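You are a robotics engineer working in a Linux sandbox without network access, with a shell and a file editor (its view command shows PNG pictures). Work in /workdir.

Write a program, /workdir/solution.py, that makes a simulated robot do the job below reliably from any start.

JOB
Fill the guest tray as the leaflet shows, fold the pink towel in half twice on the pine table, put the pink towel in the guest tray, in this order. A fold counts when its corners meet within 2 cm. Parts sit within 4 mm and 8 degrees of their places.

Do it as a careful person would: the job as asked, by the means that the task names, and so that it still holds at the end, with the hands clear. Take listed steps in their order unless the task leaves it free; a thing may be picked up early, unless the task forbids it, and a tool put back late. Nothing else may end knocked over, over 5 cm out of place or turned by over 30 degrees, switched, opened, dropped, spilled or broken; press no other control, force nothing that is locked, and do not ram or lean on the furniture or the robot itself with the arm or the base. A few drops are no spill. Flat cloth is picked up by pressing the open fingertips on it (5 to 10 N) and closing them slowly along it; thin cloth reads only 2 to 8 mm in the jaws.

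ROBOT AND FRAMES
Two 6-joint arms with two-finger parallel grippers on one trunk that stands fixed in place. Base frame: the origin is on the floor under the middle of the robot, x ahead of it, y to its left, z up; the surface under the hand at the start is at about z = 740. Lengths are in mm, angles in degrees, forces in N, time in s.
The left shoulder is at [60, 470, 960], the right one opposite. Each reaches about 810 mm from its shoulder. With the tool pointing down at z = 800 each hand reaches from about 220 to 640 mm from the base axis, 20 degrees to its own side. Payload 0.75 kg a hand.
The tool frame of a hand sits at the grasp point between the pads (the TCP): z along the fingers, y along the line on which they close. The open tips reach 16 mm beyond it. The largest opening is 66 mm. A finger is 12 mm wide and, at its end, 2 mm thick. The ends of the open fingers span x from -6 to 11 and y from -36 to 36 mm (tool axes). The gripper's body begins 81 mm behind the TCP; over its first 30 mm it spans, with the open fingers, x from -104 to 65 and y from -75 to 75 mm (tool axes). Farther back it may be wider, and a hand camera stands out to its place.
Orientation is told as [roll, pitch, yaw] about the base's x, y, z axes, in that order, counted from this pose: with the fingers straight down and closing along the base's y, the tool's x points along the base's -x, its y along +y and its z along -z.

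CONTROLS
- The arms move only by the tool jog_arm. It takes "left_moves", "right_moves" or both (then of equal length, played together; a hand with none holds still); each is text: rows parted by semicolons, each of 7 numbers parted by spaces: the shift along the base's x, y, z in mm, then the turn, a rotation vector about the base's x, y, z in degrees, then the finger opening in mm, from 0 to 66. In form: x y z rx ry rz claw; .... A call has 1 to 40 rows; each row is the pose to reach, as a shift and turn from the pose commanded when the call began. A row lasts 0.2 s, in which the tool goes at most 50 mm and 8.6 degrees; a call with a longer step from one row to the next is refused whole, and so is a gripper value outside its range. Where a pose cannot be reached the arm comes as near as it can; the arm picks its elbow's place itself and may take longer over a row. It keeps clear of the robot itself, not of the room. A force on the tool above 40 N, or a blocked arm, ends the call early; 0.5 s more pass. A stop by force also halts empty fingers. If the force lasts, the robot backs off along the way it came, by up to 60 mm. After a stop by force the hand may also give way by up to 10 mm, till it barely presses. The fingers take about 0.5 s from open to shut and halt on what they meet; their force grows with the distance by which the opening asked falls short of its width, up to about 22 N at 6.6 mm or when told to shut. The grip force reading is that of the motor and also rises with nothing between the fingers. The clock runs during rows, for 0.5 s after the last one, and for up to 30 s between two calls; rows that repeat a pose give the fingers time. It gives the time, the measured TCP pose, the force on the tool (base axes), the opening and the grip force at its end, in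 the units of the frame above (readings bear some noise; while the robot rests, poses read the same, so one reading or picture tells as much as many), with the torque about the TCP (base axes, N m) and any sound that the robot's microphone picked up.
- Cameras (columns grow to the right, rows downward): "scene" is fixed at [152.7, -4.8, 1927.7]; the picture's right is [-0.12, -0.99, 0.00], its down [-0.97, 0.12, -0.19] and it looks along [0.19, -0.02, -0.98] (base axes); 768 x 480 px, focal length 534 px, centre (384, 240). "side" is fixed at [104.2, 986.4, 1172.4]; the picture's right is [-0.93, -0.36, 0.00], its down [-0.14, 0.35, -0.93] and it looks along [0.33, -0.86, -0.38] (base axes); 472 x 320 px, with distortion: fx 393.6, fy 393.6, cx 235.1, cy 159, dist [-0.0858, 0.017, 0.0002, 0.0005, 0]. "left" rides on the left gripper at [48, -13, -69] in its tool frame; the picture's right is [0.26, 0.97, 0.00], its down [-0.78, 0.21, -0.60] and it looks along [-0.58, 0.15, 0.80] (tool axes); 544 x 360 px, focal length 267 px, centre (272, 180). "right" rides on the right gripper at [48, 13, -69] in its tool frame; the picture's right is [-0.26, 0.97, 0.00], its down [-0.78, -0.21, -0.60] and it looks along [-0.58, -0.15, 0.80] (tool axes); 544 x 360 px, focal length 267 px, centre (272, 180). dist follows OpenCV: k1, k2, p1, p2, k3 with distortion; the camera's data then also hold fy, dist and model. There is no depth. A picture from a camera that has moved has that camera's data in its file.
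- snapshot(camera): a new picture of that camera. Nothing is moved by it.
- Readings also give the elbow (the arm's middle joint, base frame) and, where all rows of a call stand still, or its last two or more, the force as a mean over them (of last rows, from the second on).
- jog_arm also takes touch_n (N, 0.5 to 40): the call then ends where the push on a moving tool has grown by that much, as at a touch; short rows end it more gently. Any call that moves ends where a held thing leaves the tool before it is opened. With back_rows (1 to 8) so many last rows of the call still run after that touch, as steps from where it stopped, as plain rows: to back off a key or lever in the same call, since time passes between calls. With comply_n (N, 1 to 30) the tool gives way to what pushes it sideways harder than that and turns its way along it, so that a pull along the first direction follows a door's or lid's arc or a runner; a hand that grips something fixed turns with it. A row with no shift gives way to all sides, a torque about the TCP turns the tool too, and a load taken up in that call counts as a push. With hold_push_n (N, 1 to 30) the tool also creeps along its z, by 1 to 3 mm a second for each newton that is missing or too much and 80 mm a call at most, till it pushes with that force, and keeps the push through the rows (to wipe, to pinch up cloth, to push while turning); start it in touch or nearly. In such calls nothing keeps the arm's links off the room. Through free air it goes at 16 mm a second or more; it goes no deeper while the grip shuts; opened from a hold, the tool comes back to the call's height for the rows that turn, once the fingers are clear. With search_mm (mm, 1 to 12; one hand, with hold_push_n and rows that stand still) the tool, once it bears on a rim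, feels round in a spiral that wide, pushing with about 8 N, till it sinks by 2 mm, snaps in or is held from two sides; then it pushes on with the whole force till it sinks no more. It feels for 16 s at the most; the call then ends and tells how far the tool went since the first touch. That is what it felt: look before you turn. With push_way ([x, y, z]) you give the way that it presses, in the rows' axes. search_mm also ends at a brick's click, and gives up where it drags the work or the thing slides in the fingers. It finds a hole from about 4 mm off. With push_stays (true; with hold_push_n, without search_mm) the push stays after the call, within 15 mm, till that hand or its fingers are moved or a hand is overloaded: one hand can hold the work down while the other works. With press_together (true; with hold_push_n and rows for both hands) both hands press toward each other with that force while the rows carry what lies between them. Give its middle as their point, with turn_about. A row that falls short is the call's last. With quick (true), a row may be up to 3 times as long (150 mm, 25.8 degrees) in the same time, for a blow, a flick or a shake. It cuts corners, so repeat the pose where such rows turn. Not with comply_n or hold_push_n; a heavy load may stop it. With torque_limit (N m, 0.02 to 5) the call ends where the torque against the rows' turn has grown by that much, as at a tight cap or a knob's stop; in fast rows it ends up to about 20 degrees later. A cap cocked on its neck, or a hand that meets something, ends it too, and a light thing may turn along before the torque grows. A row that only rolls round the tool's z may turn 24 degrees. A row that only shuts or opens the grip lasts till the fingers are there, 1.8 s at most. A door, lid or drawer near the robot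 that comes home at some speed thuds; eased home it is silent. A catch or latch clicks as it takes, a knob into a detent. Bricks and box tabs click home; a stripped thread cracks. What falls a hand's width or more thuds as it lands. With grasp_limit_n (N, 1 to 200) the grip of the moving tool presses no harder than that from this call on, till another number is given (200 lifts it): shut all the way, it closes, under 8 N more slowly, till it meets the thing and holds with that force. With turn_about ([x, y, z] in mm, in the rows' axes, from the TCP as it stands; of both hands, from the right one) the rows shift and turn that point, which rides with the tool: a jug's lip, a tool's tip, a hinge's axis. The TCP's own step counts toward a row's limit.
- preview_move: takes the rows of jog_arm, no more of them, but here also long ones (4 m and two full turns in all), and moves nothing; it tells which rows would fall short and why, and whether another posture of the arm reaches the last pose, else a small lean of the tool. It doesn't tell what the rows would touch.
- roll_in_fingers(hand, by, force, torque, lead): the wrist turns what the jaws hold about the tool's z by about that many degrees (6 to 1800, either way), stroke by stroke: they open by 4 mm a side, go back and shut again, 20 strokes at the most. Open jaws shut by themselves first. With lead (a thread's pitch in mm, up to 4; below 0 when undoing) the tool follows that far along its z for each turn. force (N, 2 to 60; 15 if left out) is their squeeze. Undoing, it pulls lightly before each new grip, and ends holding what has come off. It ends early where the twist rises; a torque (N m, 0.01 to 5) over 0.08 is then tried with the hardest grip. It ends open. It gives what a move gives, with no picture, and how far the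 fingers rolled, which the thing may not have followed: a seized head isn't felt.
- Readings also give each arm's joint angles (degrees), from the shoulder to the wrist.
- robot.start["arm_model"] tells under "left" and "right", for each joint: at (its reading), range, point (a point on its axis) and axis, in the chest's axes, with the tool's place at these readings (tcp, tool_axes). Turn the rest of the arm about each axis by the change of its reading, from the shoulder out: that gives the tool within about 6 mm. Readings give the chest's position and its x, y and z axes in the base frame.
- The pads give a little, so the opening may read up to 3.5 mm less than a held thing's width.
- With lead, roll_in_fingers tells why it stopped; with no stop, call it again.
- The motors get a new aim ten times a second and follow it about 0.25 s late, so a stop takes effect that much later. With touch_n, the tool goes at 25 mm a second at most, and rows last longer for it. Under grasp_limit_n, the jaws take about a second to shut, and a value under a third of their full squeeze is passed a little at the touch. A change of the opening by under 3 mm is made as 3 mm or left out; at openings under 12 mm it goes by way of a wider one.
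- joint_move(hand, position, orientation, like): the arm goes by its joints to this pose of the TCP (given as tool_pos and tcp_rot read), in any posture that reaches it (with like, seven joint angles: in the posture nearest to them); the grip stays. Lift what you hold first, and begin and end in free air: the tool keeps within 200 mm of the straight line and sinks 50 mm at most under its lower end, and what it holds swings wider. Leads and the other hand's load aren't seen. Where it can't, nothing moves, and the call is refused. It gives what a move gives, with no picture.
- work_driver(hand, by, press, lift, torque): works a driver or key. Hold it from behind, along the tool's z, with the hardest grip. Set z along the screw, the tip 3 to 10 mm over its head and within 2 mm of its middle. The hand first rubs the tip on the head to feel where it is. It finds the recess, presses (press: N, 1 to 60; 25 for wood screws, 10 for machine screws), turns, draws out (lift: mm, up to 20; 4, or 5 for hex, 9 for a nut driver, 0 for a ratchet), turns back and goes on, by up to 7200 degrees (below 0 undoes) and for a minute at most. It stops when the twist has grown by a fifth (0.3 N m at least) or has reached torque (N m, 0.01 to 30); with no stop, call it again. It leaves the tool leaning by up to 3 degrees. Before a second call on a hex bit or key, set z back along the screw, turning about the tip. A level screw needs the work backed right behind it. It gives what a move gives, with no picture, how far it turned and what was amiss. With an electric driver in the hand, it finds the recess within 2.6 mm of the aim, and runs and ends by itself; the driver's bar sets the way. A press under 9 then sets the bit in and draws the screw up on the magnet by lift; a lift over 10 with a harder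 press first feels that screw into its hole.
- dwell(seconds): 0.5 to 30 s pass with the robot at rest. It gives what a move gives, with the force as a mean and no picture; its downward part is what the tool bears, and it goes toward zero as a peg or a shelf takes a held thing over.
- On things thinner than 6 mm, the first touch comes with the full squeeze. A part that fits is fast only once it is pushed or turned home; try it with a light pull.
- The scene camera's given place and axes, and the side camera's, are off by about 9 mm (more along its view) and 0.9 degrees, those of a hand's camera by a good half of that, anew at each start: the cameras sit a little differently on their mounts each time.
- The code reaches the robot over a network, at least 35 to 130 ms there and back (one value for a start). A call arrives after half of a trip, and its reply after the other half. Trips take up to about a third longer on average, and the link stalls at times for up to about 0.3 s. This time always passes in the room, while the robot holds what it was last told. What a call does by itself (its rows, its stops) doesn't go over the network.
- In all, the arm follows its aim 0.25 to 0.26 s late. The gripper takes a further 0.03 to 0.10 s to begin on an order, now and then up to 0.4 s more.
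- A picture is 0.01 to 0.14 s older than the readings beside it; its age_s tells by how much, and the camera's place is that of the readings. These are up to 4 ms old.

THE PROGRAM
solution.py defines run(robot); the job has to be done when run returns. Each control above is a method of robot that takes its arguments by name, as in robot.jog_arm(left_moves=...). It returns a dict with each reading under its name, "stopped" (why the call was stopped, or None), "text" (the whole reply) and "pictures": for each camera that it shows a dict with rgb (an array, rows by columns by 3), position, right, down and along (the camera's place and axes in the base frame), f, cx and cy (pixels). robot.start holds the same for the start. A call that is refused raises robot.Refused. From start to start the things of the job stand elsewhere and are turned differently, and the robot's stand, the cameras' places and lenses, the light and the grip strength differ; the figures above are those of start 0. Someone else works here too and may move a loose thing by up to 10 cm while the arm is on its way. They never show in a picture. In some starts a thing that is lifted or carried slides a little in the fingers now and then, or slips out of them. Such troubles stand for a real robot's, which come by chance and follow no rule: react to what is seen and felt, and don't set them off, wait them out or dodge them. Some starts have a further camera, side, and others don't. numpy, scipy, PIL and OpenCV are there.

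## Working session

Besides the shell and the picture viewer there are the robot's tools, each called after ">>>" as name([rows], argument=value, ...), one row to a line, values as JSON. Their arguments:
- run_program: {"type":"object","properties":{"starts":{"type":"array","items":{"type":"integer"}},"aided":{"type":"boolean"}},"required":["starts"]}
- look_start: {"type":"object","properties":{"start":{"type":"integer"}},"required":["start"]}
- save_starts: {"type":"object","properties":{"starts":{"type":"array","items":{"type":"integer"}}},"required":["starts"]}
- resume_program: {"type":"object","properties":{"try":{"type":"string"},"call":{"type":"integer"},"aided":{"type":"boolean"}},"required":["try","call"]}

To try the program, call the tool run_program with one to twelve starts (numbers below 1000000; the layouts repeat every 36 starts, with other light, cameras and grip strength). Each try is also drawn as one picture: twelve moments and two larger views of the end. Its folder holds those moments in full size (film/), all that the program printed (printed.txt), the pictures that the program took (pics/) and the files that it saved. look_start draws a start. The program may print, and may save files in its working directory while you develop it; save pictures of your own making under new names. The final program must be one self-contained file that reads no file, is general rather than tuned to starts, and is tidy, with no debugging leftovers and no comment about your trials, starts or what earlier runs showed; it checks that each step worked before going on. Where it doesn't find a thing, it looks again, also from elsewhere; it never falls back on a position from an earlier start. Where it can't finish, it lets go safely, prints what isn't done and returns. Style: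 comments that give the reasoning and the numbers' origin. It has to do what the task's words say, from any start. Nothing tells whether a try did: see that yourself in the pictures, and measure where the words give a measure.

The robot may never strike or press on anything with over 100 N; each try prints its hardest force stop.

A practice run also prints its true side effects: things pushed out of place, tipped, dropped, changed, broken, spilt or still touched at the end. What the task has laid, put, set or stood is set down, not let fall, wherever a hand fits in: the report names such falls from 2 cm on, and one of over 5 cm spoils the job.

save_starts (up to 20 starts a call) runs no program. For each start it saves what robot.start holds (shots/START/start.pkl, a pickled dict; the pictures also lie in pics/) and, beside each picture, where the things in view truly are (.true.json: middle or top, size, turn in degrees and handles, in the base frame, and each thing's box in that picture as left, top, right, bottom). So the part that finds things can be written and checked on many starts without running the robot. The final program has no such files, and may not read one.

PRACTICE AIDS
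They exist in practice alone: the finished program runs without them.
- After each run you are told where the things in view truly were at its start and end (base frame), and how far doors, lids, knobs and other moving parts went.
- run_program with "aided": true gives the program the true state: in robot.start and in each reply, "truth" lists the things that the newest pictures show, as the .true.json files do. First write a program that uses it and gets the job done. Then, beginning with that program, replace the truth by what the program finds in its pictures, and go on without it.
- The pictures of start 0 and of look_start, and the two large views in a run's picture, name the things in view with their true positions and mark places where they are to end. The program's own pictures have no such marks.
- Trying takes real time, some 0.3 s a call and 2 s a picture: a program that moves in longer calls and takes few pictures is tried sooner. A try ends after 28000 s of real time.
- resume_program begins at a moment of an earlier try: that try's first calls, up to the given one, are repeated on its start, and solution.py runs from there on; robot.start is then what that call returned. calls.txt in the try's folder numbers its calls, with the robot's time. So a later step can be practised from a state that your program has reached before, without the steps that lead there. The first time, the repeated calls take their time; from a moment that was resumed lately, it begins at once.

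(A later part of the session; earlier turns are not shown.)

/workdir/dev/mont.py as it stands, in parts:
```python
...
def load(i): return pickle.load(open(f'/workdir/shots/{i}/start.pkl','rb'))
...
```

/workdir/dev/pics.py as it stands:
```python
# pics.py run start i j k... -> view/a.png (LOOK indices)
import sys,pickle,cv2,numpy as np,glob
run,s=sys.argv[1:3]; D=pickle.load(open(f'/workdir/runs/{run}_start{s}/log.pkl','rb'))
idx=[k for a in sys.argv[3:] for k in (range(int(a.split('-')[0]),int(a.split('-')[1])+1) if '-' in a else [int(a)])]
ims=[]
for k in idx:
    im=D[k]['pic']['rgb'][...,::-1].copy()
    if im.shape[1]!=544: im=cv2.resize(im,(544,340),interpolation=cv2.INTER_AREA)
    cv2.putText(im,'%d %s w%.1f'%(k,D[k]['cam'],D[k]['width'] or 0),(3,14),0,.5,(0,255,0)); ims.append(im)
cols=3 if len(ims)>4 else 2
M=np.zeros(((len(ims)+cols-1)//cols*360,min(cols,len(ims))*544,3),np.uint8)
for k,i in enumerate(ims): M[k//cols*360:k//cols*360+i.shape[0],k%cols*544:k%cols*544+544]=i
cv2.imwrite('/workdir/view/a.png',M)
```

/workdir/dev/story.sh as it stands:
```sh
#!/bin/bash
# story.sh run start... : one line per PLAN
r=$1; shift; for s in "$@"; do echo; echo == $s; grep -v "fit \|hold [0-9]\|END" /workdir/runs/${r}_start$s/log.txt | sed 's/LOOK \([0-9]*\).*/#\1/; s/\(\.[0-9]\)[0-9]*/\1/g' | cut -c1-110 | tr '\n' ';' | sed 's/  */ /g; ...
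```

```bash
cd /workdir; cat src/50_parts.py; dev/story.sh 020 5
```

```text
# --------------------------------------------------------------------------
# Filling the tray
# --------------------------------------------------------------------------

# The leaflet's order. For each part: its width in the jaws, and the height at
# which the pads take it, so that the tips stay over the rim of its seat.
PARTS = {"soap dish": (56, 17.5), "guest soap": (40, 20), "tumbler": (56, 62),
         "guest shampoo": (30, 48), "guest lotion": (30, 48)}
OBLONG = ("soap dish", "guest soap")
PAD = np.array([2.5, 0.0, 10.0])         # the middle of the pads' ends, in tool axes
DISH_FLOOR, DISH_WALL = 4.0, 3.2
# Spreads, in tool axes, of a thing just gripped and of one that may have slid or swung.
GRIPPED, SLID = (1, 0.7, 0.7, 0.7, 1, 1.5), (6, 1, 8, 2, 12, 3)
NUDGED = (1.5, 1.5, 0, 0, 0, 0.5)        # in base axes, of a thing that may have been touched


class Grasp:
    """A way to take a thing: the tool's pose in the thing's frame."""

    def __init__(self, cost, point, axes, width, opening):
        self.cost, self.point, self.width, self.opening = cost, np.array(point, float), width, opening
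        self.local = (self.point - axes @ PAD, axes)

    def tool(self, pose):
        return compose(pose, self.local)


class Filler:
    """Brings the parts to their seats. Only the right hand reaches the tray,
    so the left one sets a part down between the arms for it."""

    def __init__(self, table):
        self.table, self.rig, self.world = table, table.rig, table.world
        self.gripped = 0.0                   # the opening at which the last thing was taken
        self.done = set()                    # the parts that have been seen in their seats

    def seat(self, thing):
        """The thing that this one sits in, its pose there, and the seat's depth."""
        if thing.name == "guest soap":
            dish = self.table.things["soap dish"]
            return dish, compose(dish.pose(), (DISH_FLOOR * UP, np.eye(3))), 20 - DISH_FLOOR
        tray = self.table.tray
        return tray, compose(tray.pose(), (np.array([*POCKETS[thing.name][0], POCKET_Z]), np.eye(3))), BOARD_Z - POCKET_Z

    def is_seated(self, thing):
        """Judged at its top, which is what the pictures show and which tells a lean too."""
        if thing.name == "guest soap" and self.table.things["soap dish"].local is None:
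            return False
        p, axes = relative(self.seat(thing)[1], thing.pose())
        off = p + thing.solid[:, 2].max() * (axes[:, 2] - UP)
        askew = abs(wrap(heading(axes[:, 0]), 180)) if thing.name in OBLONG else 0
        lean = np.degrees(np.arccos(min(1, axes[2, 2])))
        # A round thing has 1.5 mm of play in its pocket; on the rim, its top would be 8 mm off or more.
        # Once a part has passed, only a gross change counts, as the scene camera errs by 3 mm.
        slack = 2 if thing in self.done else 1
        return max(norm(off[:2]), abs(off[2])) < slack * (3.2 if thing.name in OBLONG else 5) and max(askew, lean) < slack * 6

    def grasps(self, thing, final):
        """The ways to take a thing. For the seat they must be neat; for a
        handover an oblong thing may be taken askew, and the dish by a wall."""
        width, height = PARTS[thing.name]
        turns, tilts = range(0, 360, 180 if thing.name in OBLONG else 15), range(-16, 25 if final else 49, 8)
        if thing.name == "guest soap" and norm(thing.place - self.seat(thing)[1][0]) < 15:
            height, tilts = 24.5, (0,)       # in the dish, only its top can be had
        if not thing.upright:
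            # The jaws close level across it, and the tool leans one way to take it and the other way to stand it up.
            up = heading(thing.pose()[1][2])
            for side, tilt, along, out, opening in itertools.product((-1, 1), range(10, 81, 10), (0, 15), (0, 4), (OPEN, width + 12)):
                axes = tool_axes(up + 90 + 90 * side, side * tilt)
                point = (height - along) * UP + out * thing.pose()[1][2]
                if not final:
                    yield Grasp(0.3 * abs(tilt - 45) + along + 3 * out + 0.3 * (OPEN - opening), point, axes, width, min(opening, OPEN))
            return
        ways = [(0, turn, [0, 0, height], width, min(OPEN, width + 26)) for turn in turns]
        if not final and thing.name == "guest soap" and len(tilts) > 1:
            ways = [(abs(askew), turn + askew, [0, 0, 14], width, OPEN) for turn in turns for askew in range(-30, 31, 10)]
        if not final and thing.name == "soap dish":
            for turn, askew, side in itertools.product(range(0, 360, 90), range(-30, 31, 15), (-1, 1)):
                wall = toward(turn + 90) * side * (np.array([42.5, 28, 0]) - DISH_WALL / 2)
                ways.append((40 + abs(askew), turn + askew, wall + 16 * UP, DISH_WALL, 28))
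        for (cost, turn, point, width, opening), tilt in itertools.product(ways, tilts):
            yield Grasp(cost + 0.5 * abs(tilt - 3), point, tool_axes(turn, tilt), width, opening)

    def strain(self, hand, pose, opening, heights):
        """The cost of a tool pose: a twisted wrist, a stretched arm and things
        close by all count. It is infinite where the pose cannot be had."""
        if not (hand.can_reach(*pose) and hand.can_reach(*raised(pose, 50))):
            return np.inf
        q, points = hand.joints(*pose), gripper_points(hand, opening)
        blocked = [self.table.clearance(points, pose, level) < 3 for level in heights]
        if blocked[0]:
            return np.inf
        return 0.08 * abs(q[5]) + 0.1 * abs(q[3]) + 1.5 * max(0, 55 - q[2]) + 15 * sum(blocked)

    def surroundings(self, thing, seated):
        """Height maps with wider and wider margins. At its seat the fingers
        go in beside the walls, for which the heights in PARTS allow."""
        without = [thing, self.table.tray, self.seat(thing)[0]] if seated else [thing]
        return [self.table.heights(without, margin) for margin in (4, 8, 16, 28)]

    def turns(self, thing, pose):
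        """The poses that are as good as this one."""
        return [(pose[0], pose[1] @ rot_z(turn)) for turn in range(0, 360, 180 if thing.name in OBLONG else 15)]

    def transfer(self, hand, thing, start, here, targets, there, final):
        """The cheapest way for a hand to take a thing from the pose `start`
        to one of the (cost, pose) targets: its cost, the grasp and the target."""
        best, onward = (np.inf, None, None), {}
        costs = [(grasp.cost + self.strain(hand, grasp.tool(start), grasp.opening, here), grasp)
                 for grasp in self.grasps(thing, final)]
        for cost, grasp in sorted(costs, key=lambda pair: pair[0]):
            if cost + min([np.inf] + [more for more, _ in targets]) >= best[0]:
                break
            # How a round thing is put down depends on the tool's lean alone.
            key = grasp if thing.name in OBLONG else round(grasp.local[1][2, 0], 2)
            if key not in onward:
                onward[key] = min(((more + self.strain(hand, grasp.tool(pose), grasp.width + 10, there), pose)
                                   for more, target in targets for pose in self.turns(thing, target)), key=lambda pair: pair[0])
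            if cost + onward[key][0] < best[0]:
                best = (cost + onward[key][0], grasp, onward[key][1])
        return best

    def plan(self, thing):
        """The next move for this thing: the hand, what it takes, its grasp, and
        where it sets that down, which is None for the seat."""
        left, right = self.rig.hands
        seat = self.seat(thing)[1]
        at_seat, around = self.surroundings(thing, True), self.surroundings(thing, False)
        here = at_seat if norm(thing.place - seat[0]) < 15 and thing.upright else around
        cost, grasp, _ = self.transfer(right, thing, thing.pose(), here, [(0, seat)], at_seat, True)
        if cost < 90:
            return right, thing, grasp, None
        plans = [(cost, right, grasp, None)]
        spots = [(place, rot_z(right.bearing(place) + turn)) for place in self.free_spots(thing, (left, right), 45)
                 for turn in ((-40, 0, 40) if thing.name in OBLONG else (0,))]
        spots = [(self.transfer(right, thing, spot, around, [(20, seat)], at_seat, True)[0], spot) for spot in spots]
        plans += [(cost, hand, grasp, spot) for hand in (left, right)
                  for cost, grasp, spot in [self.transfer(hand, thing, thing.pose(), here, spots, around, False)]]
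        cost, hand, grasp, spot = min(plans, key=lambda plan: plan[0])
        if cost < np.inf:
            return hand, thing, grasp, spot
        # Another part is in the way: the nearest one is moved to where there is room.
        loose = [other for other in map(self.table.things.get, PARTS)
                 if other is not thing and other.local is not None and not self.is_seated(other)]
        for other in sorted(loose, key=lambda other: norm(other.place - thing.place)):
            around = self.surroundings(other, False)
            for hand in (left, right):
                spots = [(0, (place, rot_z(other.yaw))) for place in self.free_spots(other, (hand,), 110, 0.1)]
                cost, grasp, spot = self.transfer(hand, other, other.pose(), around, spots, around, False)
                if cost < np.inf and norm(other.place - thing.place) < 220:
                    return hand, other, grasp, spot
        raise Failed("no way was found to take it to the tray")

    def free_spots(self, thing, hands, wanted, nearby=0.0):
        """Some places on the bare table that these hands reach, if possible with
        so much room. `nearby` is the cost of each millimetre from the thing."""
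        table = self.table
        room = CELL * ndimage.distance_transform_edt(table.top & (table.heights([thing], 0) == TABLE_Z))
        room -= np.linalg.norm(thing.solid[:, :2], axis=1).max()
        cost = np.where(room < 8, np.inf, 2 * np.maximum(wanted - room, 0))
        cost += nearby * np.linalg.norm(GROUND - thing.place, axis=-1)
        for hand in hands:
            # The upright tool reaches 570 mm, a leaning one 690.
            away = np.linalg.norm(GROUND[..., :2] - hand.shoulder[:2], axis=-1)
            cost += np.where((away > 690) | (away < 260), np.inf, np.maximum(away - 530, 0))
        spots = []
        while len(spots) < 5 and cost.min() < np.inf:
            spots.append(GROUND[np.unravel_index(cost.argmin(), cost.shape)])
            cost[np.linalg.norm(GROUND - spots[-1], axis=-1) < 40] = np.inf
        return spots

    def glance(self, hand, thing=None):
        """Look with this hand and fit all that stands about, but for `thing`."""
        view = self.world.look(hand.name)
        fitted = [other for other in self.table.things.values()
                  if other is not thing and other.local is not None and not other.holder
                  and self.world.fit(view, other, least=0.12 if other is self.table.tray else 0.35)]
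        return view, fitted

    def pick(self, hand, thing, grasp):
        """Close in on the thing, looking twice on the way, and lift it."""
        rig, world = self.rig, self.world
        planned = thing.pose()
        pose = grasp.tool(planned)
        over = thing.corners()[:, 2].max() - (pose[0] + pose[1] @ PAD)[2] + 16
        self.table.travel({hand: (pose[0] + (over + 10) * UP - 45 * pose[1][:, 2], pose[1], grasp.opening)})
        for height in (over, 0):
            view, _ = self.glance(hand, thing)
            if not self.table.follow(view, thing, thing.place):
                raise Failed("the %s is not where it was" % thing.name)
            if norm(thing.place - planned[0]) > 25 or thing.pose()[1][:, 2] @ planned[1][:, 2] < 0.9:
                raise Failed("the %s has been moved" % thing.name)
            if self.is_seated(thing):
                self.done.add(thing)
                raise Failed("the %s looks seated from close by, but not from afar" % thing.name)
            pose = grasp.tool(thing.pose())
            if height == 0:
                rig.settle(hand, raised(pose, over), max(1.5, (grasp.opening - grasp.width) / 5))
            rig.move({hand: [raised(pose, height)]}, 18)
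        rig.settle(hand, pose, 1.5, 2)
        rig.expect({hand: pose})
        # Gently up to the thing, then with the full force.
        rig.play({hand: [(*hand.pose(), opening) for opening in (*np.linspace(hand.opening, grasp.width - 2, 4)[1:], 0)]}, False)
        thing.handled = True
        if not max(1.5, grasp.width - 4.5) < hand.width < 1.3 * grasp.width + 3:
            world.loosen([thing], NUDGED)
            raise Failed("the fingers missed the %s" % thing.name)
        # The jaws have centred it between them and, unless they stay wide, squared it to them.
        p, axes = relative(hand.pose(), thing.pose())
        taken = p + axes @ grasp.point
        if thing.name in OBLONG and hand.width < grasp.width + 1.5:
            axes = rot_vec(wrap(heading(axes.T @ [0, 1, 0]), 90) * axes[:, 2]) @ axes
        thing.local, thing.holder = (taken * [1, 0, 1] - axes @ grasp.point, axes), hand
        world.doubt(thing, GRIPPED)
        self.gripped = hand.width
        rig.move({hand: [raised(hand.pose(), 15 if thing.upright else 40)]}, 8)
        self.check_hold(world.look(hand.name), thing)

    def check_hold(self, view, thing):
        """Make sure that the thing is still held, and fit it; a slide is allowed
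        for only if it does not fit as it was."""
        hand, world = thing.holder, self.world
        if self.rig.stopped or hand.width < max(1.5, self.gripped - 6):
            raise Failed("the %s has slipped" % thing.name)
        first, cov = thing.local, world.cov.copy()
        for spread in (None, SLID):
            if spread:
                world.doubt(thing, spread)
            if world.fit(view, thing, 0.7):
                log('   hold',hand.width,relative(first,thing.local)[0],turn_between(first[1],thing.local[1]))
                return
        # Reflections can spoil part of the outline, and a wall grip hides most of it.
        world.cov = cov
        world.fit(view, thing, 0.4)
        log('   hold unseen',hand.width)

    def carrying(self, thing, target):
        """The tool pose that brings the held thing to the target pose."""
        return compose(target, inverse(thing.local))

    def carry(self, hand, thing, goal):
        """Travel with a load in stages of 45 mm, feeling the grip after each: a
        bottle that has slid down to its cap would drag the tray along."""
        last = hand.pose()
        for corner in self.table.route(hand, goal, 13, self.table.heights(margin=16)) + [goal]:
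            stages = rows_needed(last, corner, 45, 40)
            for k in range(1, stages + 1):
                if norm(corner[0] - last[0]) + norm(turn_between(last[1], corner[1])) > 2:
                    self.rig.move({hand: [blend(last, corner, k / stages)]}, 24)
                if self.rig.stopped or hand.width < max(1.5, self.gripped - 6):
                    raise Failed("the %s has slipped" % thing.name)
            last = corner
        self.rig.expect({hand: goal})

    def let_go(self, hand, thing, opening, fall=0.0):
        """Open where the thing stands, rise clear of it, and see it stand."""
        thing.local, thing.holder, held = (thing.place - fall * UP, rot_z(thing.yaw)), None, hand.width
        for _ in range(4):
            self.rig.grip({hand: min(OPEN, held + opening)}, relax=not fall)
            if hand.width > held + 2.5:
                break
            # The tips have wedged in the seat and would lift it: try 3 mm higher.
            self.rig.grip({hand: 0})
            self.rig.move({hand: [raised(hand.pose(), 3)]})
        rise = thing.corners()[:, 2].max() - hand.place[2] + TIP
        self.rig.move({hand: [raised(hand.pose(), max(rise, 0) + 25)]}, 12)
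        z, spread = self.world.footing(thing.place)
        if z == TABLE_Z:
            thing.local = (at_height(thing.place, z), thing.local[1])
        self.world.doubt(thing, np.minimum(spread, (4, 4, 2, 2, 2, 4)))
        self.table.follow(self.glance(hand, thing)[0], thing, thing.place)

    def set_down(self, hand, thing, spot):
        self.carry(hand, thing, raised(self.carrying(thing, spot), 15))
        self.check_hold(self.glance(hand)[0], thing)
        self.rig.move({hand: [raised(self.carrying(thing, spot), height) for height in (6, -3)]}, 6, free=False)
        self.let_go(hand, thing, 24)

    def insert(self, hand, thing):
        """Steer the thing over its seat by the hand's camera, which shows both, and lower it in."""
        rig, world, tray = self.rig, self.world, self.table.tray
        _, seat, depth = self.seat(thing)
        heights = self.surroundings(thing, True)
        turn = np.argmin([self.strain(hand, self.carrying(thing, pose), hand.width + 10, heights) for pose in self.turns(thing, seat)])
        inside = [tray] + [other for other in map(self.table.things.get, PARTS) if other.local is not None and self.is_seated(other)]

        def over(height, aside=0):
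            p, axes = self.turns(thing, self.seat(thing)[1])[turn]
            return self.carrying(thing, (p + aside + height * UP, axes))

        def look():
            view, fitted = self.glance(hand)
            self.check_hold(view, thing)
            return fitted

        self.carry(hand, thing, over(max(depth + 14, 32)))
        if not set(inside) & set(look()):
            view = world.look("scene")
            if not any(world.fit(view, other) for other in inside):
                raise Failed("the tray is not where it was")
        for aside in [np.zeros(3)] * 3 + [1.6 * toward(angle) for angle in (180, 0, 60, 240, 120, 300)]:
            if not hand.can_reach(*over(0)) and norm(turn_between(over(0)[1], hand.axes)) > 4:
                break    # it has swung in the jaws
            rig.approach(hand, over(depth + 3, aside))
            look()
            if rig.settle(hand, over(depth + 3, aside), 0.9) > 1.6:
                continue
            log('   above',relative(self.seat(thing)[1],thing.pose())[0])
            # Fingers that open below the seat's rim wedge in it, so the thing may have to fall a few millimetres.
            tips = -(thing.local[1].T @ (thing.local[0] - TIP * UP))[2]
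            fall = max(0.0, depth + (5.5 if thing.name == "guest soap" else 2) - tips)
            # A first short way in tells whether it stands on the rim, before much force builds up.
            height = hand.place[2]
            rig.move({hand: [over(depth - 4, aside)]}, 2.5, free=False)
            log('   first',height-hand.place[2])
            if height - hand.place[2] > 4.2:
                rig.move({hand: [over(fall if fall > 2 else fall - 2.5, aside)]}, 3, free=fall > 2)
            world.loosen(inside, NUDGED)
            for other in inside[1:]:
                world.loosen([other], 0.2 * np.array(NUDGED))
            look()
            log('   down',relative(self.seat(thing)[1],thing.pose())[0],fall)
            off = thing.place - self.seat(thing)[1][0]
            if norm(off[:2]) < 3 and off[2] < fall + (2.3 if thing.name == "soap dish" else 3.3):
                self.let_go(hand, thing, 5 if thing.name == "guest soap" else 7, fall)
                log('   released',relative(self.seat(thing)[1],thing.pose())[0])
                return
        raise Failed("the %s does not go into its seat" % thing.name)

    def put_aside(self, hand, thing):
        """Stand a held thing on the bare table, right below it if there is room."""
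        if hand.width < self.gripped - 6:
            # Only a bottle's cap is that much narrower; its middle is 72 mm up.
            p, axes = thing.local
            thing.local = (p + axes[:, 2] * (axes[:, 2] @ (PAD - p) - 72), axes)
            self.gripped = hand.width
        heights = self.surroundings(thing, False)
        places = [at_height(thing.place, TABLE_Z)] + self.free_spots(thing, (hand,), 30, 0.5)
        spots = [(self.strain(hand, self.carrying(thing, pose), hand.width + 24, heights) + 0.5 * norm(place - thing.place), pose)
                 for place in places for pose in self.turns(thing, (place, rot_z(thing.yaw)))
                 if self.table.clearance(thing.solid, raised(pose, 1), heights[1]) > 0 and self.table.top[cells(place)]]
        self.set_down(hand, thing, min(spots, key=lambda spot: spot[0])[1])

    def recover(self):
        """After a mishap: put down what is still held, and open."""
        for thing in self.table.things.values():
            hand = thing.holder
            if hand and hand.width > 1.5 and not self.rig.stopped:
                try:
                    self.put_aside(hand, thing)
                except (Failed, ValueError) as failure:
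                    log('FAILED aside',failure)
            if thing.holder:
                z, spread = self.world.footing(thing.place)
                if hand.width > 1.5 and thing.upright and not self.rig.stopped:
                    self.rig.move({hand: [raised(hand.pose(), z - thing.place[2])]}, 6, free=False)
                thing.local, thing.holder = (at_height(thing.place, z), rot_z(thing.yaw)), None
                self.world.doubt(thing, spread)
        for hand in self.rig.hands:
            if hand.opening == 0:
                self.rig.grip({hand: min(OPEN, hand.width + 12)})

    def bring(self, thing):
        """Move a thing one step nearer to its seat."""
        if thing.local is None:
            raise Failed("it is not to be seen")
        hand, taken, grasp, spot = self.plan(thing)
        log('PLAN',taken.name,hand.name,'tilt %.0f'%np.degrees(np.arccos(-grasp.local[1][2,2])),'w',grasp.width,'spot',spot and spot[0],'' if taken.upright else 'LYING')
        self.pick(hand, taken, grasp)
        if spot:
            self.set_down(hand, taken, spot)
        else:
            self.insert(hand, thing)

    def fill(self):
        """Work on the first part that is not in its seat, until all are."""
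        parts, trouble, tries = list(map(self.table.things.get, PARTS)), "it keeps being moved", []
        while True:
            view = self.table.overview()
            seen = [thing for thing in self.table.things.values() if self.table.follow(view, thing)]
            loose = [thing for thing in parts if thing.local is None or not self.is_seated(thing)
                     or thing not in seen and thing not in self.done]
            self.done = set(parts) - set(loose)
            if not loose:
                return
            tries.append(loose[0])
            if tries.count(loose[0]) > 12:
                raise Failed("the %s is not in its place: %s" % (loose[0].name, trouble))
            try:
                self.bring(loose[0])
            except Failed as failure:
                trouble = str(failure)
                log('FAILED',trouble)
                self.recover()

== 5
#11;
PLAN soap dish left tilt 40 w 56 spot [316. -8. 740.] ;#17;
PLAN soap dish right tilt 0 w 56 spot None ;#22; above [-0.4 0.6 10.8]; first 7.7;#23; down [ 0.6 -0.7 -0.8] 0.0;#24; released [ 0.5 -0.5 -0.7];#25;
PLAN guest soap left tilt 8 w 40 spot [340. -36. 740.] ;#31;
PLAN guest soap right tilt 0 w 40 spot None ;#37; above [-0.8 0. 18.6]; first 8.1;#38; down [0.8 0.4 8.1] 8.1;#39; released [ 0.1 0.7 -0.5];#40;
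PLAN tumbler left tilt 0 w 56 spot [316. -4. 740.] ;#43;STOP stopped in row 3 (left hand): the held thing left the tool; the commanded pose is now the measured one;FAILED the tumbler has slipped;#44;
PLAN tumbler left tilt 0 w 56 spot [316. -4. 740.] ;#45;FAILED the tumbler is not where it was;#46;
PLAN tumbler left tilt 0 w 56 spot [316. -4. 740.] ;#47;FAILED the tumbler is not where it was;#48;
PLAN tumbler left tilt 0 w 56 spot [316. -4. 740.] ;#49;FAILED the tumbler is not where it was;#50;
PLAN tumbler left tilt 0 w 56 spot [316. -4. 740.] ;#51;FAILED the tumbler is not where it was;#52;
PLAN tumbler left tilt 0 w 56 spot [316. -4. 740.] ;#53;FAILED the tumbler is not where it was;#54;
PLAN tumbler left tilt 0 w 56 spot [316. -4. 740.] ;#55;FAILED the tumbler is not where it was;#56;
PLAN tumbler left tilt 0 w 56 spot [316. -4. 740.] ;#57;FAILED the tumbler is not where it was;#58;
PLAN tumbler left tilt 0 w 56 spot [316. -4. 740.] ;#59;FAILED the tumbler is not where it was;#60;
PLAN tumbler left tilt 0 w 56 spot [316. -4. 740.] ;#61;FAILED the tumbler is not where it was;#62;
PLAN tumbler left tilt 0 w 56 spot [316. -4. 740.] ;#63;FAILED the tumbler is not where it was;#64;
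PLAN tumbler left tilt 0 w 56 spot [316. -4. 740.] ;#65;FAILED the tumbler is not where it was;#66;FAILED the tumbler is not in its place: the tumbler is not where it was;
```

```bash
cd /workdir; python3 dev/pics.py 020 5 40-45; sed -n '/PLAN tumbler/,/LOOK 46/p' runs/020_start5/log.txt | head -50; cat runs/020_start5/printed.txt | tail -20; ls runs/020_start5 runs/020_start5/film; grep -n "" runs/020_start5/calls.txt | sed -n '175,215p' | cut -c1-200
```

```text
PLAN tumbler left tilt 0 w 56 spot [316.  -4. 740.] 
LOOK 41 left t=192.0 call 151
   fit guest tray False 15/15/81 chi 1.1 sd 0.12 
   fit guest shampoo False 24/24/74 chi 2.1 sd 0.35 
   fit guest lotion False 19/19/19 chi 1.3 sd 0.12 
   fit tumbler True 66/70/70 chi 1.4 sd 0.32 err [-0.4  1.   0.1] tilt 0.2/0
LOOK 42 left t=193.6 call 153
   fit guest tray False 13/13/29 chi 0.9 sd 0.08 
   fit tumbler True 68/70/70 chi 0.7 sd 0.45 err [-0.4  1.   0.1] tilt 0.3/0
LOOK 43 left t=200.1 call 158
   fit tumbler True 36/40/70 chi 1.0 sd 0.56 err [-0.5  0.2  0.2] tilt 0.5/1
   hold 53.2 [ 0.4 -0.3 -0.5] [ 0.  -0.   0.1]
STOP stopped in row 3 (left hand): the held thing left the tool; the commanded pose is now the measured one
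FAILED the tumbler has slipped
LOOK 44 scene t=208.2 call 164
   fit guest tray True 139/156/221 chi 0.2 sd 0.20 err [ 0.4 -0.7  0.2] yaw 0.1 tilt 0.1/0
   fit soap dish True 33/33/33 chi 1.1 sd 0.15 err [-0.3 -1.2  0.1] yaw 0.0 tilt 0.4/0
   fit guest soap True 44/46/46 chi 5.3 sd 0.47 err [ 0.6 -0.5 -2.2] yaw 0.3 tilt 0.7/0
   fit guest shampoo True 20/20/20 chi 0.4 sd 0.29 err [-0.3  1.3 -0.7] tilt 0.0/0
   fit guest lotion True 19/19/19 chi 1.0 sd 0.31 err [-0.3  1.4 -0.6] tilt 0.2/0
PLAN tumbler left tilt 0 w 56 spot [316.  -4. 740.] 
LOOK 45 left t=213.4 call 166
   fit guest tray False 17/17/82 chi 0.6 sd 0.12 
   fit guest shampoo True 26/26/72 chi 0.9 sd 0.23 err [-0.3  1.3 -0.7] tilt 0.0/0
   fit guest lotion False 21/21/21 chi 0.2 sd 0.11 
FAILED the tumbler is not where it was
LOOK 46 scene t=216.9 call 168
PLAN tumbler left tilt 0 w 56 spot [316.  -4. 740.] 
LOOK 47 left t=221.6 call 170
   fit guest tray False 17/17/82 chi 1.1 sd 0.13 
   fit guest shampoo False 23/23/73 chi 1.3 sd 0.25 
   fit guest lotion False 20/20/20 chi 0.2 sd 0.07 
FAILED the tumbler is not where it was
LOOK 48 scene t=225.1 call 172
   fit guest tray True 138/156/221 chi 0.1 sd 0.18 err [ 0.3 -0.7  0.2] yaw 0.0 tilt 0.1/0
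   fit soap dish True 33/33/33 chi 1.1 sd 0.15 err [-0.4 -1.2  0.1] yaw 0.0 tilt 0.4/0
   fit guest soap True 45/46/46 chi 4.3 sd 0.41 err [ 0.8 -0.7 -3. ] yaw 0.2 tilt 1.2/0
   fit guest shampoo True 20/20/20 chi 0.4 sd 0.29 err [-0.3  1.3 -0.7] tilt 0.0/0
   fit guest lotion True 19/19/19 chi 0.9 sd 0.31 err [-0.3  1.4 -0.6] tilt 0.2/0
PLAN tumbler left tilt 0 w 56 spot [316.  -4. 740.] 
LOOK 49 left t=229.9 call 174
   fit guest tray False 16/16/82 chi 1.2 sd 0.09 
   fit guest shampoo True 26/26/72 chi 1.3 sd 0.22 err [-0.3  1.3 -0.7] tilt 0.1/0
   fit guest lotion False 20/20/20 chi 0.2 sd 0.07 
FAILED the tumbler is not where it was
LOOK 50 scene t=233.4 call 176
   fit guest tray True 138/156/221 chi 0.1 sd 0.17 err [ 0.2 -0.7  0.2] yaw 0.0 tilt 0.1/0
   fit soap dish True 33/33/33 chi 1.1 sd 0.15 err [-0.4 -1.2  0.2] yaw 0.0 tilt 0.4/0
   fit guest soap True 45/46/46 chi 4.0 sd 0.40 err [ 0.9 -0.7 -3.3] yaw 0.1 tilt 1.5/0
   fit guest shampoo True 20/20/20 chi 0.4 sd 0.27 err [-0.3  1.3 -0.7] tilt 0.1/0
FAILED the tumbler is not in its place: the tumbler is not where it was
runs/020_start5:
calls.pkl
calls.txt
film
film.png
log.pkl
log.txt
pics
printed.txt
solution.py

runs/020_start5/film:
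00_0s.png
01_18s.png
02_40s.png
03_67s.png
04_91s.png
05_111s.png
06_139s.png
07_171s.png
08_207s.png
09_242s.png
10_274s.png
11_299s.png
175:175 233.4 s jog_arm
176:176 233.5 s snapshot
177:177 238.3 s jog_arm
178:178 238.4 s snapshot
179:179 241.8 s jog_arm
180:180 241.9 s snapshot
181:181 246.3 s jog_arm
182:182 246.4 s snapshot
183:183 249.8 s jog_arm
184:184 249.9 s snapshot
185:185 254.3 s jog_arm
186:186 254.4 s snapshot
187:187 257.8 s jog_arm
188:188 257.9 s snapshot
189:189 262.3 s jog_arm
190:190 262.4 s snapshot
191:191 265.8 s jog_arm
192:192 265.9 s snapshot
193:193 270.5 s jog_arm
194:194 270.6 s snapshot
195:195 273.8 s jog_arm
196:196 273.8 s snapshot
197:197 278.7 s jog_arm
198:198 278.7 s snapshot
199:199 281.9 s jog_arm
200:200 282.0 s snapshot
201:201 286.7 s jog_arm
202:202 286.8 s snapshot
203:203 289.9 s jog_arm
204:204 290.0 s snapshot
205:205 295.1 s jog_arm
206:206 295.2 s snapshot
207:207 298.4 s jog_arm
208:208 298.5 s snapshot
```

View /workdir/view/a.png

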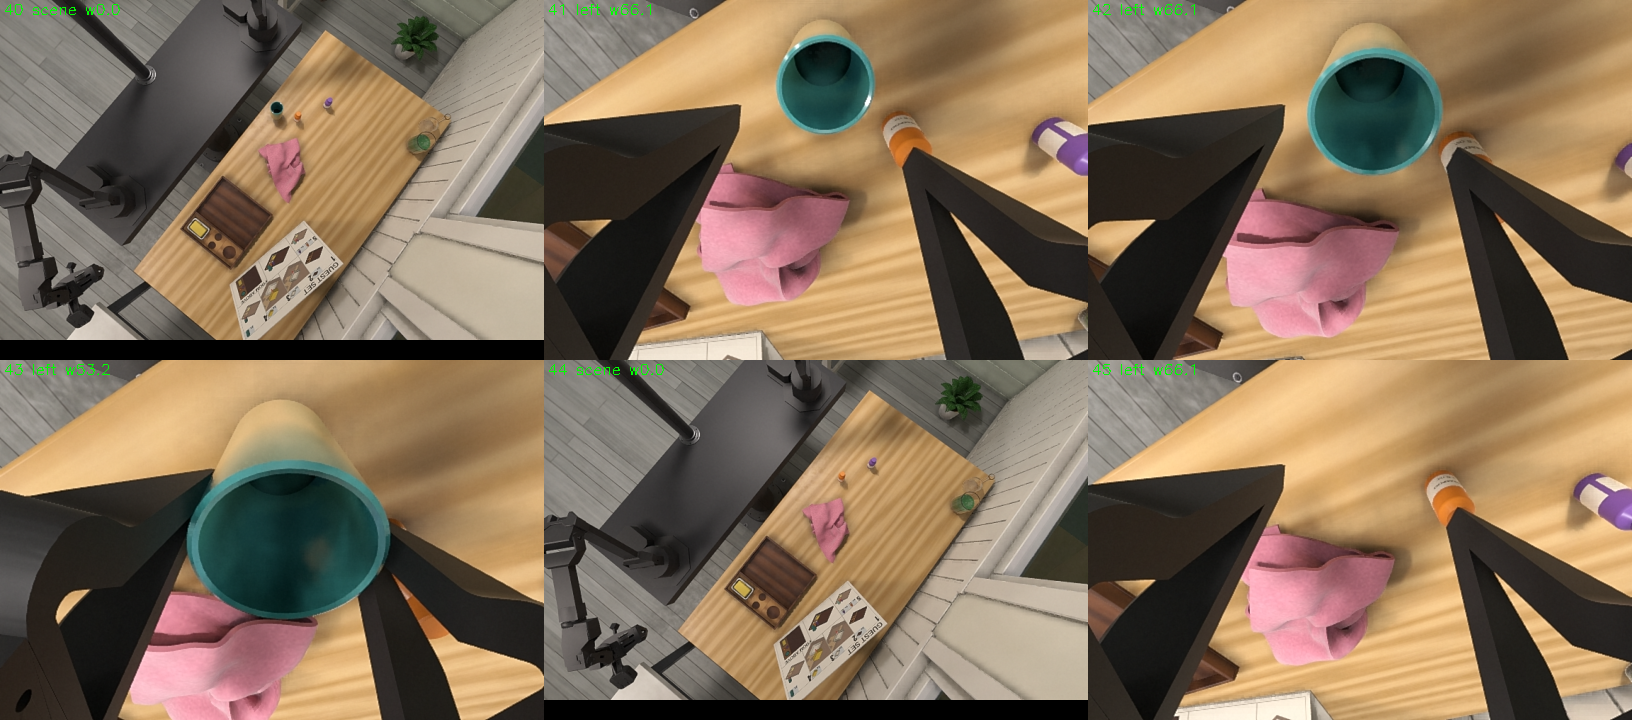

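```bash
cd /workdir; python3 - <<'E'
import pickle,numpy as np
np.set_printoptions(precision=1,suppress=True,linewidth=200)
C=pickle.load(open('runs/020_start5/calls.pkl','rb'))
for i in range(155,165):
    n,k,r=C[i]
    t=[t for t in r.get('truth') or [] if t['name']=='tumbler' and 'top' not in t]
    print(i,n,r.get('time'),r.get('left_tool_pos'),r.get('left_width'),r.get('left_finger_force'),r.get('stopped'),t and t[0]['centre'], len(k.get('left_moves','').split(';')))
    if r.get('stopped'): print(r['text'][:600])
E
grep -l "left the tool" runs/*/log.txt
```

```text
155 jog_arm 196.8 [323.0, 224.6, 811.5] 66.1 0.1 None [321.0, 230.0, 784.0] 4
156 jog_arm 199.1 [322.7, 224.9, 810.7] 53.2 32.1 None [321.0, 230.0, 784.0] 4
157 jog_arm 200.1 [320.8, 224.2, 823.7] 53.2 32.1 None [319.0, 230.0, 797.0] 2
158 snapshot None None None None None [319.0, 230.0, 797.0] 1
159 jog_arm 201.6 [320.2, 223.7, 856.7] 53.2 31.7 None [319.0, 229.0, 830.0] 3
160 jog_arm 203.4 [320.4, 223.7, 890.1] 0.0 23.5 stopped in row 3 (left hand): the held thing left the tool; the commanded pose is now the measured one [202.0, 182.0, 620.0] 3
time: 203.4
left_tool_pos: [320.4, 223.7, 890.1]
left_tcp_rot: [-0.3, -1.0, -39.9]
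left_contact_force: [-0.7, 1.2, -0.3]
left_ft_torque: [0.0, -0.09, 0.0]
left_width: 0.0
left_finger_force: 23.5
left_joint angles: [43.2, 8.0, 0.0, 114.0, 0.3, 57.1, 3.1]
left_elbow: [133.1, 401.0, 1249.0]
right_tool_pos: [233.5, -633.5, 1022.1]
right_tcp_rot: [0.6, -1.1, -22.4]
right_contact_force: [-0.9, 0.8, -0.4]
right_ft_torque: [-0.03, -0.09, -0.03]
right_width: 44.1
right_finger_force: 0.1
right_joint angles: [-44.1, -22.9, 0.0, 120.1, 0.9, 82.0, -21.9]
right_elbow: [15.1, -427.0, 1260.1]
left joints allo
161 jog_arm 204.4 [320.4, 223.6, 890.2] 11.9 0.1 None [385.0, 128.0, 27.0] 1
162 jog_arm 207.4 [232.8, 631.5, 1027.3] 11.9 0.1 None [385.0, 126.0, 27.0] 12
163 joint_move 208.2 [232.0, 631.1, 1022.7] 11.9 0.1 None [385.0, 126.0, 27.0] 1
164 snapshot None None None None None [385.0, 126.0, 27.0] 1
runs/011_start19/log.txt
runs/013_start2/log.txt
runs/013_start3/log.txt
runs/015_start19/log.txt
runs/016_start10/log.txt
runs/016_start11/log.txt
runs/016_start7/log.txt
runs/017_start11/log.txt
runs/017_start20/log.txt
runs/018_start21/log.txt
runs/018_start24/log.txt
runs/018_start25/log.txt
runs/019_start2/log.txt
runs/019_start21/log.txt
runs/020_start2/log.txt
runs/020_start3/log.txt
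runs/020_start5/log.txt
```

```bash
cd /workdir; for s in 3 2 7 0 23 21 17; do echo == $s; sed -n '/CHECKPOINT filled/,$p' runs/020_start$s/log.txt | grep -v "^   fit" | sed 's/  */ /g' | cut -c1-200; done | head -150
```

```text
== 3
CHECKPOINT filled call 322 t 397.9
near 260.0 tray -288.3121861267987 variant 2
pinch left [463.8 31.5 757.2] tilt 12 skew 11
 down [array([ 2.2, -2.6, 5.3])]
 widths [4.3] [4.3]
FILM 85 t414 ([[353, -143, 1026], [457, -21, 897], [415, -97, 1002], [383, -58, 1155]], 0.13) L [ 401. -41. 1279.] 4.0 R [ 231. -631. 1025.] 35.3
FILM 87 t423 ([[228, 225, 749], [434, 92, 743], [343, 156, 750], [328, 319, 754]], 0.48) L [402. 428. 766.] 4.1 R [ 230. -631. 1026.] 35.3
FILM 88 t429 ([[227, 225, 748], [434, 92, 743], [343, 155, 750], [327, 318, 754]], 0.48) L [ 229. 630. 1021.] 40.0 R [ 230. -631. 1026.] 35.3
pinch right [428.4 93.1 757.1] tilt 40 skew 8
 down [array([4. , 2. , 7.4])]
 widths [3.2] [3.0]
FILM 90 t445 ([[317, 113, 1026], [410, 89, 1266], [393, 41, 875], [446, 145, 767]], 0.16) L [ 229. 632. 1024.] 40.0 R [ 401. 70. 1284.] 2.9
FILM 92 t454 ([[335, -204, 743], [394, -321, 767], [390, -8, 743], [469, 122, 747]], 0.45) L [ 229. 632. 1024.] 40.0 R [ 401. -318. 796.] 2.8
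pinch left [470.1 118.4 756. ] tilt 0 skew 0
 down [array([ 0.6, -0.8, 2.4])]
 widths [3.4] [3.0]
CHECKPOINT diag call 355 t 465.4
FILM 94 t469 ([[462, -54, 875], [438, -108, 1110], [396, 212, 890], [431, 279, 1136]], 0.31) L [ 439. 280. 1139.] 2.8 R [ 439. -110. 1139.] 2.8
FILM 96 t475 ([[519, -34, 743], [306, -145, 744], [491, 205, 743], [295, 319, 763]], 0.59) L [302. 319. 766.] 2.8 R [ 303. -148. 767.] 3.0
CHECKPOINT tri call 361 t 475.3
apex 0 [np.float64(215.57089677788645), -1, np.float64(193.24311846729867), -1]
FILM 97 t479 ([[519, -32, 743], [281, -152, 762], [491, 206, 743], [295, 319, 763]], 0.6) L [301. 319. 765.] 2.8 R [ 300. -148. 835.] 40.0
pinch right [514.8 -34.8 757.4] tilt 16 skew 5
 down [array([1.7, 1.5, 5.4])]
 widths [2.8] [2.5]
FILM 99 t492 ([[439, -110, 1060], [445, -107, 784], [474, 314, 820], [432, 284, 1077]], 0.24) L [ 439. 285. 1079.] 2.8 R [ 440. -114. 1078.] 2.5
STOP stopped in row 27 (right hand): the held thing left the tool; the commanded pose is now the measured one
FILM 101 t498 ([[316, -117, 743], [593, -101, 743], [544, 334, 743], [297, 285, 759]], 0.97) L [303. 285. 762.] 2.8 R [ 304. -116. 762.] 0.0
FILM 102 t512 ([[318, -119, 743], [594, -100, 743], [541, 335, 743], [272, 293, 750]], 0.98) L [ 230. 629. 1019.] 40.4 R [ 231. -630. 1021.] 40.0
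sides [415, 277, 438, 272]
CHECKPOINT flat call 381 t 511.5
== 2
CHECKPOINT filled call 350 t 446.9
near 204.0 tray -189.46739589354092 variant 6
pinch left [411.8 118.1 756. ] tilt 0 skew 4
 down [array([-0.2, -0.9, 7.1])]
 widths [6.1] [5.7]
FILM 90 t464 ([[362, -35, 1029], [376, -114, 927], [419, -89, 1001], [335, -31, 1142]], 0.14) L [ 349. -50. 1287.] 5.5 R [ 230. -630. 1023.] 35.5
FILM 92 t474 ([[312, 305, 743], [344, 86, 743], [390, 148, 752], [291, 321, 743]], 0.42) L [340. 428. 778.] 5.5 R [ 230. -630. 1024.] 35.5
FILM 93 t480 ([[312, 305, 743], [344, 86, 743], [390, 148, 752], [291, 321, 743]], 0.42) L [ 233. 631. 1029.] 40.3 R [ 230. -630. 1025.] 35.5
pinch right [343.5 88.9 757.7] tilt 24 skew 10
 down [array([3.5, 3.4, 6.7])]
 widths [4.2] [4.2]
FILM 95 t496 ([[384, 94, 1007], [350, 84, 1261], [301, 55, 875], [373, 145, 762]], 0.13) L [ 234. 632. 1031.] 40.3 R [ 348. 71. 1277.] 4.0
FILM 97 t504 ([[313, -172, 744], [338, -226, 779], [382, -114, 743], [372, 141, 750]], 0.55) L [ 234. 632. 1031.] 40.3 R [ 345. -221. 796.] 4.0
pinch left [375.5 136.5 756. ] tilt 0 skew 5
 down [array([0.4, 0. , 3.8])]
 widths [4.4] [4.2]
CHECKPOINT diag call 383 t 515.2
FILM 99 t519 ([[408, -15, 888], [381, -78, 1120], [466, 241, 889], [392, 308, 1136]], 0.41) L [ 392. 306. 1144.] 3.4 R [ 384. -79. 1138.] 4.0
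FILM 101 t522 ([[567, 6, 992], [383, -52, 1119], [621, 219, 1066], [389, 289, 1138]], 0.51) L [ 388. 287. 1146.] 3.4 R [ 385. -54. 1138.] 4.0
FILM 103 t528 ([[448, 6, 743], [255, -121, 754], [478, 232, 743], [245, 349, 777]], 0.62) L [249. 351. 784.] 3.4 R [ 256. -118. 773.] 4.0
CHECKPOINT tri call 392 t 527.7
apex 2 [np.float64(195.65784615031626), -1, np.float64(230.4584806688983), -1]
FILM 104 t531 ([[447, 5, 743], [254, -122, 754], [478, 231, 743], [234, 359, 745]], 0.62) L [246. 347. 864.] 40.3 R [ 255. -119. 772.] 4.0
pinch left [475.3 229.7 756. ] tilt 0 skew 5
 down [array([2.5, 0.4, 5.3])]
 widths [3.8] [3.8]
FILM 106 t544 ([[398, -111, 814], [391, -84, 1063], [397, 309, 1070], [350, 294, 810]], 0.21) L [ 395. 310. 1084.] 3.6 R [ 394. -85. 1082.] 4.0
FILM 108 t550 ([[504, -107, 743], [258, -86, 752], [245, 310, 765], [498, 332, 743]], 0.96) L [247. 316. 778.] 3.6 R [259. -84. 771.] 4.0
FILM 109 t556 ([[505, -106, 743], [237, -101, 752], [225, 317, 746], [499, 332, 743]], 0.98) L [ 239. 630. 1028.] 39.5 R [ 246. -633. 1027.] 39.9
sides [438, 268, 418, 274]
CHECKPOINT flat call 410 t 556.4
== 7
CHECKPOINT filled call 380 t 467.9
near 196.0 tray -89.191890924885 variant 0
pinch left [401.6 217. 756. ] tilt 0 skew 5
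 down [array([ 3.9, -3.8, 5.2])]
 widths [7.6] [3.8]
FILM 102 t484 ([[294, 1, 1017], [390, -43, 896], [307, -23, 970], [342, 17, 1120]], 0.13) L [ 337. 0. 1279.] 3.4 R [ 229. -631. 1024.] 35.3
FILM 104 t493 ([[176, 290, 752], [354, 141, 743], [246, 198, 743], [248, 356, 753]], 0.43) L [338. 469. 766.] 4.2 R [ 229. -631. 1024.] 35.3
FILM 105 t498 ([[175, 288, 752], [354, 141, 743], [246, 197, 743], [247, 354, 752]], 0.43) L [ 228. 630. 1022.] 39.9 R [ 229. -631. 1025.] 35.3
pinch right [355.8 145.9 757.1] tilt 40 skew 31
 down [array([2.2, 3. , 3.9])]
 widths [2.7] [2.7]
FILM 107 t514 ([[312, 147, 1035], [346, 71, 1262], [309, 24, 867], [392, 84, 759]], 0.13) L [ 229. 631. 1026.] 39.9 R [ 337. 72. 1280.] 2.3
FILM 109 t522 ([[236, -194, 788], [332, -137, 783], [265, -12, 743], [381, 87, 743]], 0.41) L [ 229. 631. 1026.] 39.9 R [ 337. -120. 796.] 2.3
pinch left [383.1 83.6 756. ] tilt 0 skew 0
 down [array([ 0.9, -2.6, 4.8])]
 widths [4.9] [2.7]
CHECKPOINT diag call 413 t 533.1
FILM 111 t537 ([[354, 83, 905], [372, -26, 1118], [386, 371, 1062], [359, 470, 1088]], 0.24) L [ 377. 446. 1139.] 3.0 R [ 373. -15. 1137.] 2.3
FILM 113 t543 ([[447, 71, 745], [243, -26, 755], [253, 379, 742], [328, 477, 743]], 0.65) L [243. 451. 770.] 3.0 R [245. -16. 773.] 2.3
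CHECKPOINT tri call 419 t 542.8
apex 0 [np.float64(184.9856884074437), -1, np.float64(57.6224136693633), -1]
FILM 114 t546 ([[409, 78, 744], [192, 100, 675], [245, 400, 744], [321, 495, 743]], 0.7) L [242. 453. 770.] 2.7 R [248. -14. 847.] 40.3
pinch right [405.5 78.5 757.6] tilt 20 skew 3
 down [array([6.3, 4. , 5.8])]
 widths [0.0] [0.0]
FILM 116 t560 ([[453, 203, 744], [208, 318, 748], [297, 483, 970], [385, 442, 1023]], 0.42) L [ 384. 414. 1080.] 2.7 R [ 387. 17. 1094.] 0.0
FILM 118 t566 ([[458, 231, 744], [281, 417, 742], [284, 398, 746], [291, 478, 749]], 0.36) L [243. 419. 766.] 2.7 R [249. 14. 769.] 0.0
FILM 119 t573 ([[455, 231, 744], [283, 420, 743], [286, 401, 748], [305, 496, 743]], 0.37) L [ 240. 627. 1023.] 39.5 R [ 246. -629. 1023.] 39.9
sides [305, 256, 20, 97]
CHECKPOINT flat call 437 t 573.2
== 0
CHECKPOINT filled call 336 t 420.6
near 200.0 tray -190.34931031746987 variant 1
pinch left [374.7 107.8 756. ] tilt 0 skew 2
 down [array([ 3.5, -3.9, 4.7])]
 widths [7.2] [6.1]
FILM 84 t438 ([[411, -30, 1007], [351, -73, 879], [332, -78, 971], [396, 4, 1165]], 0.12) L [ 341. -42. 1283.] 5.1 R [ 230. -629. 1022.] 35.7
FILM 86 t447 ([[342, 257, 743], [320, 66, 743], [316, 139, 754], [219, 387, 743]], 0.5) L [341. 428. 766.] 3.2 R [ 230. -629. 1023.] 35.7
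FILM 87 t453 ([[342, 256, 743], [320, 66, 743], [316, 138, 754], [214, 383, 743]], 0.5) L [ 229. 631. 1020.] 40.3 R [ 230. -629. 1023.] 35.7
pinch right [320.1 69. 757.4] tilt 16 skew 5
 down [array([ 4.1, 5.5, 10. ])]
 widths [5.1] [5.1]
FILM 89 t469 ([[266, 42, 1018], [346, 89, 1261], [245, 96, 879], [404, 118, 766]], 0.16) L [ 230. 632. 1022.] 40.3 R [ 342. 72. 1280.] 3.2
FILM 91 t477 ([[330, -186, 756], [336, -224, 776], [279, 5, 743], [414, 104, 743]], 0.37) L [ 230. 632. 1022.] 40.3 R [ 340. -220. 798.] 3.0
pinch left [415.8 100.1 756. ] tilt 0 skew 1
 down [array([ 0.7, -1.1, 5.4])]
 widths [0.0] [0.0]
CHECKPOINT diag call 369 t 488.1
FILM 93 t492 ([[422, -142, 887], [378, -96, 1113], [269, 3, 743], [426, 87, 748]], 0.23) L [ 381. 328. 1137.] 0.0 R [ 379. -100. 1137.] 3.0
FILM 95 t498 ([[467, -176, 799], [257, -121, 749], [289, -14, 743], [428, 84, 743]], 0.38) L [246. 349. 769.] 0.0 R [ 255. -121. 773.] 3.0
CHECKPOINT tri call 375 t 497.5
apex 0 [np.float64(196.49237392288313), -1, np.float64(43.96589443776341), -1]
FILM 96 t501 ([[470, -176, 797], [254, -122, 762], [289, -14, 743], [428, 84, 743]], 0.39) L [245. 350. 768.] 0.0 R [ 255. -118. 843.] 40.1
pinch right [ 469.1 -172.9 756. ] tilt 0 skew 3
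 down [array([10.4, 10.5, 15.8])]
 widths [2.7] [2.5]
FILM 98 t514 ([[379, -92, 1093], [421, -135, 843], [309, -154, 743], [424, -48, 744]], 0.13) L [ 385. 312. 1081.] 0.0 R [ 388. -86. 1085.] 2.5
FILM 100 t520 ([[250, -92, 781], [442, -214, 756], [387, -185, 743], [461, -35, 743]], 0.3) L [247. 314. 765.] 0.0 R [255. -84. 772.] 2.5
FILM 101 t527 ([[206, -130, 763], [442, -215, 756], [387, -185, 743], [461, -35, 743]], 0.31) L [ 238. 632. 1023.] 40.1 R [ 245. -629. 1026.] 40.5
sides [273, 251, 64, 167]
CHECKPOINT flat call 393 t 527.0
== 23
CHECKPOINT filled call 350 t 443.6
near 200.0 tray -138.22772943970404 variant 3
pinch left [384.6 246.2 756. ] tilt 0 skew 0
 down [array([ 5.9, -4.9, 3.8])]
 widths [4.8] [3.9]
FILM 86 t460 ([[391, 19, 1048], [296, -123, 936], [300, -132, 1011], [365, -21, 1142]], 0.13) L [ 340. -40. 1285.] 3.7 R [ 229. -634. 1025.] 35.4
FILM 88 t469 ([[313, 316, 742], [253, 143, 745], [286, 147, 768], [329, 336, 743]], 0.3) L [339. 430. 765.] 3.7 R [ 229. -633. 1025.] 35.4
FILM 89 t475 ([[313, 314, 742], [253, 143, 744], [285, 143, 768], [329, 334, 743]], 0.3) L [ 229. 628. 1025.] 39.8 R [ 229. -633. 1026.] 35.4
pinch right [251.8 153.2 757.6] tilt 28 skew 38
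 down [array([0.6, 3. , 2.7])]
 widths [2.7] [2.7]
FILM 91 t491 ([[315, 134, 1031], [343, 67, 1272], [406, 74, 840], [346, 107, 743]], 0.12) L [ 228. 629. 1028.] 39.8 R [ 341. 71. 1279.] 2.4
FILM 93 t499 ([[307, -85, 754], [339, -178, 794], [310, -110, 743], [344, 106, 749]], 0.45) L [ 228. 629. 1028.] 39.8 R [ 343. -171. 796.] 2.4
pinch left [346.1 102.6 756. ] tilt 0 skew 0
 down [array([ 1.2, -3.7, 2.5])]
 widths [3.7] [3.7]
CHECKPOINT diag call 383 t 510.3
FILM 95 t514 ([[443, 55, 895], [376, -73, 1133], [378, 283, 920], [384, 401, 1129]], 0.31) L [ 384. 402. 1138.] 3.6 R [ 378. -65. 1138.] 2.4
FILM 97 t517 ([[566, 52, 959], [379, -52, 1131], [488, 284, 950], [378, 379, 1129]], 0.43) L [ 376. 381. 1139.] 3.6 R [ 380. -44. 1137.] 2.4
FILM 99 t523 ([[482, 53, 743], [254, -75, 773], [428, 283, 743], [252, 401, 756]], 0.61) L [249. 402. 767.] 3.6 R [257. -69. 778.] 2.4
CHECKPOINT tri call 392 t 522.9
apex 0 [np.float64(228.53579783569973), -1, np.float64(175.50265251502384), -1]
FILM 100 t526 ([[481, 55, 743], [243, -84, 743], [427, 285, 743], [251, 401, 756]], 0.61) L [248. 402. 767.] 3.6 R [263. -68. 848.] 40.5
```

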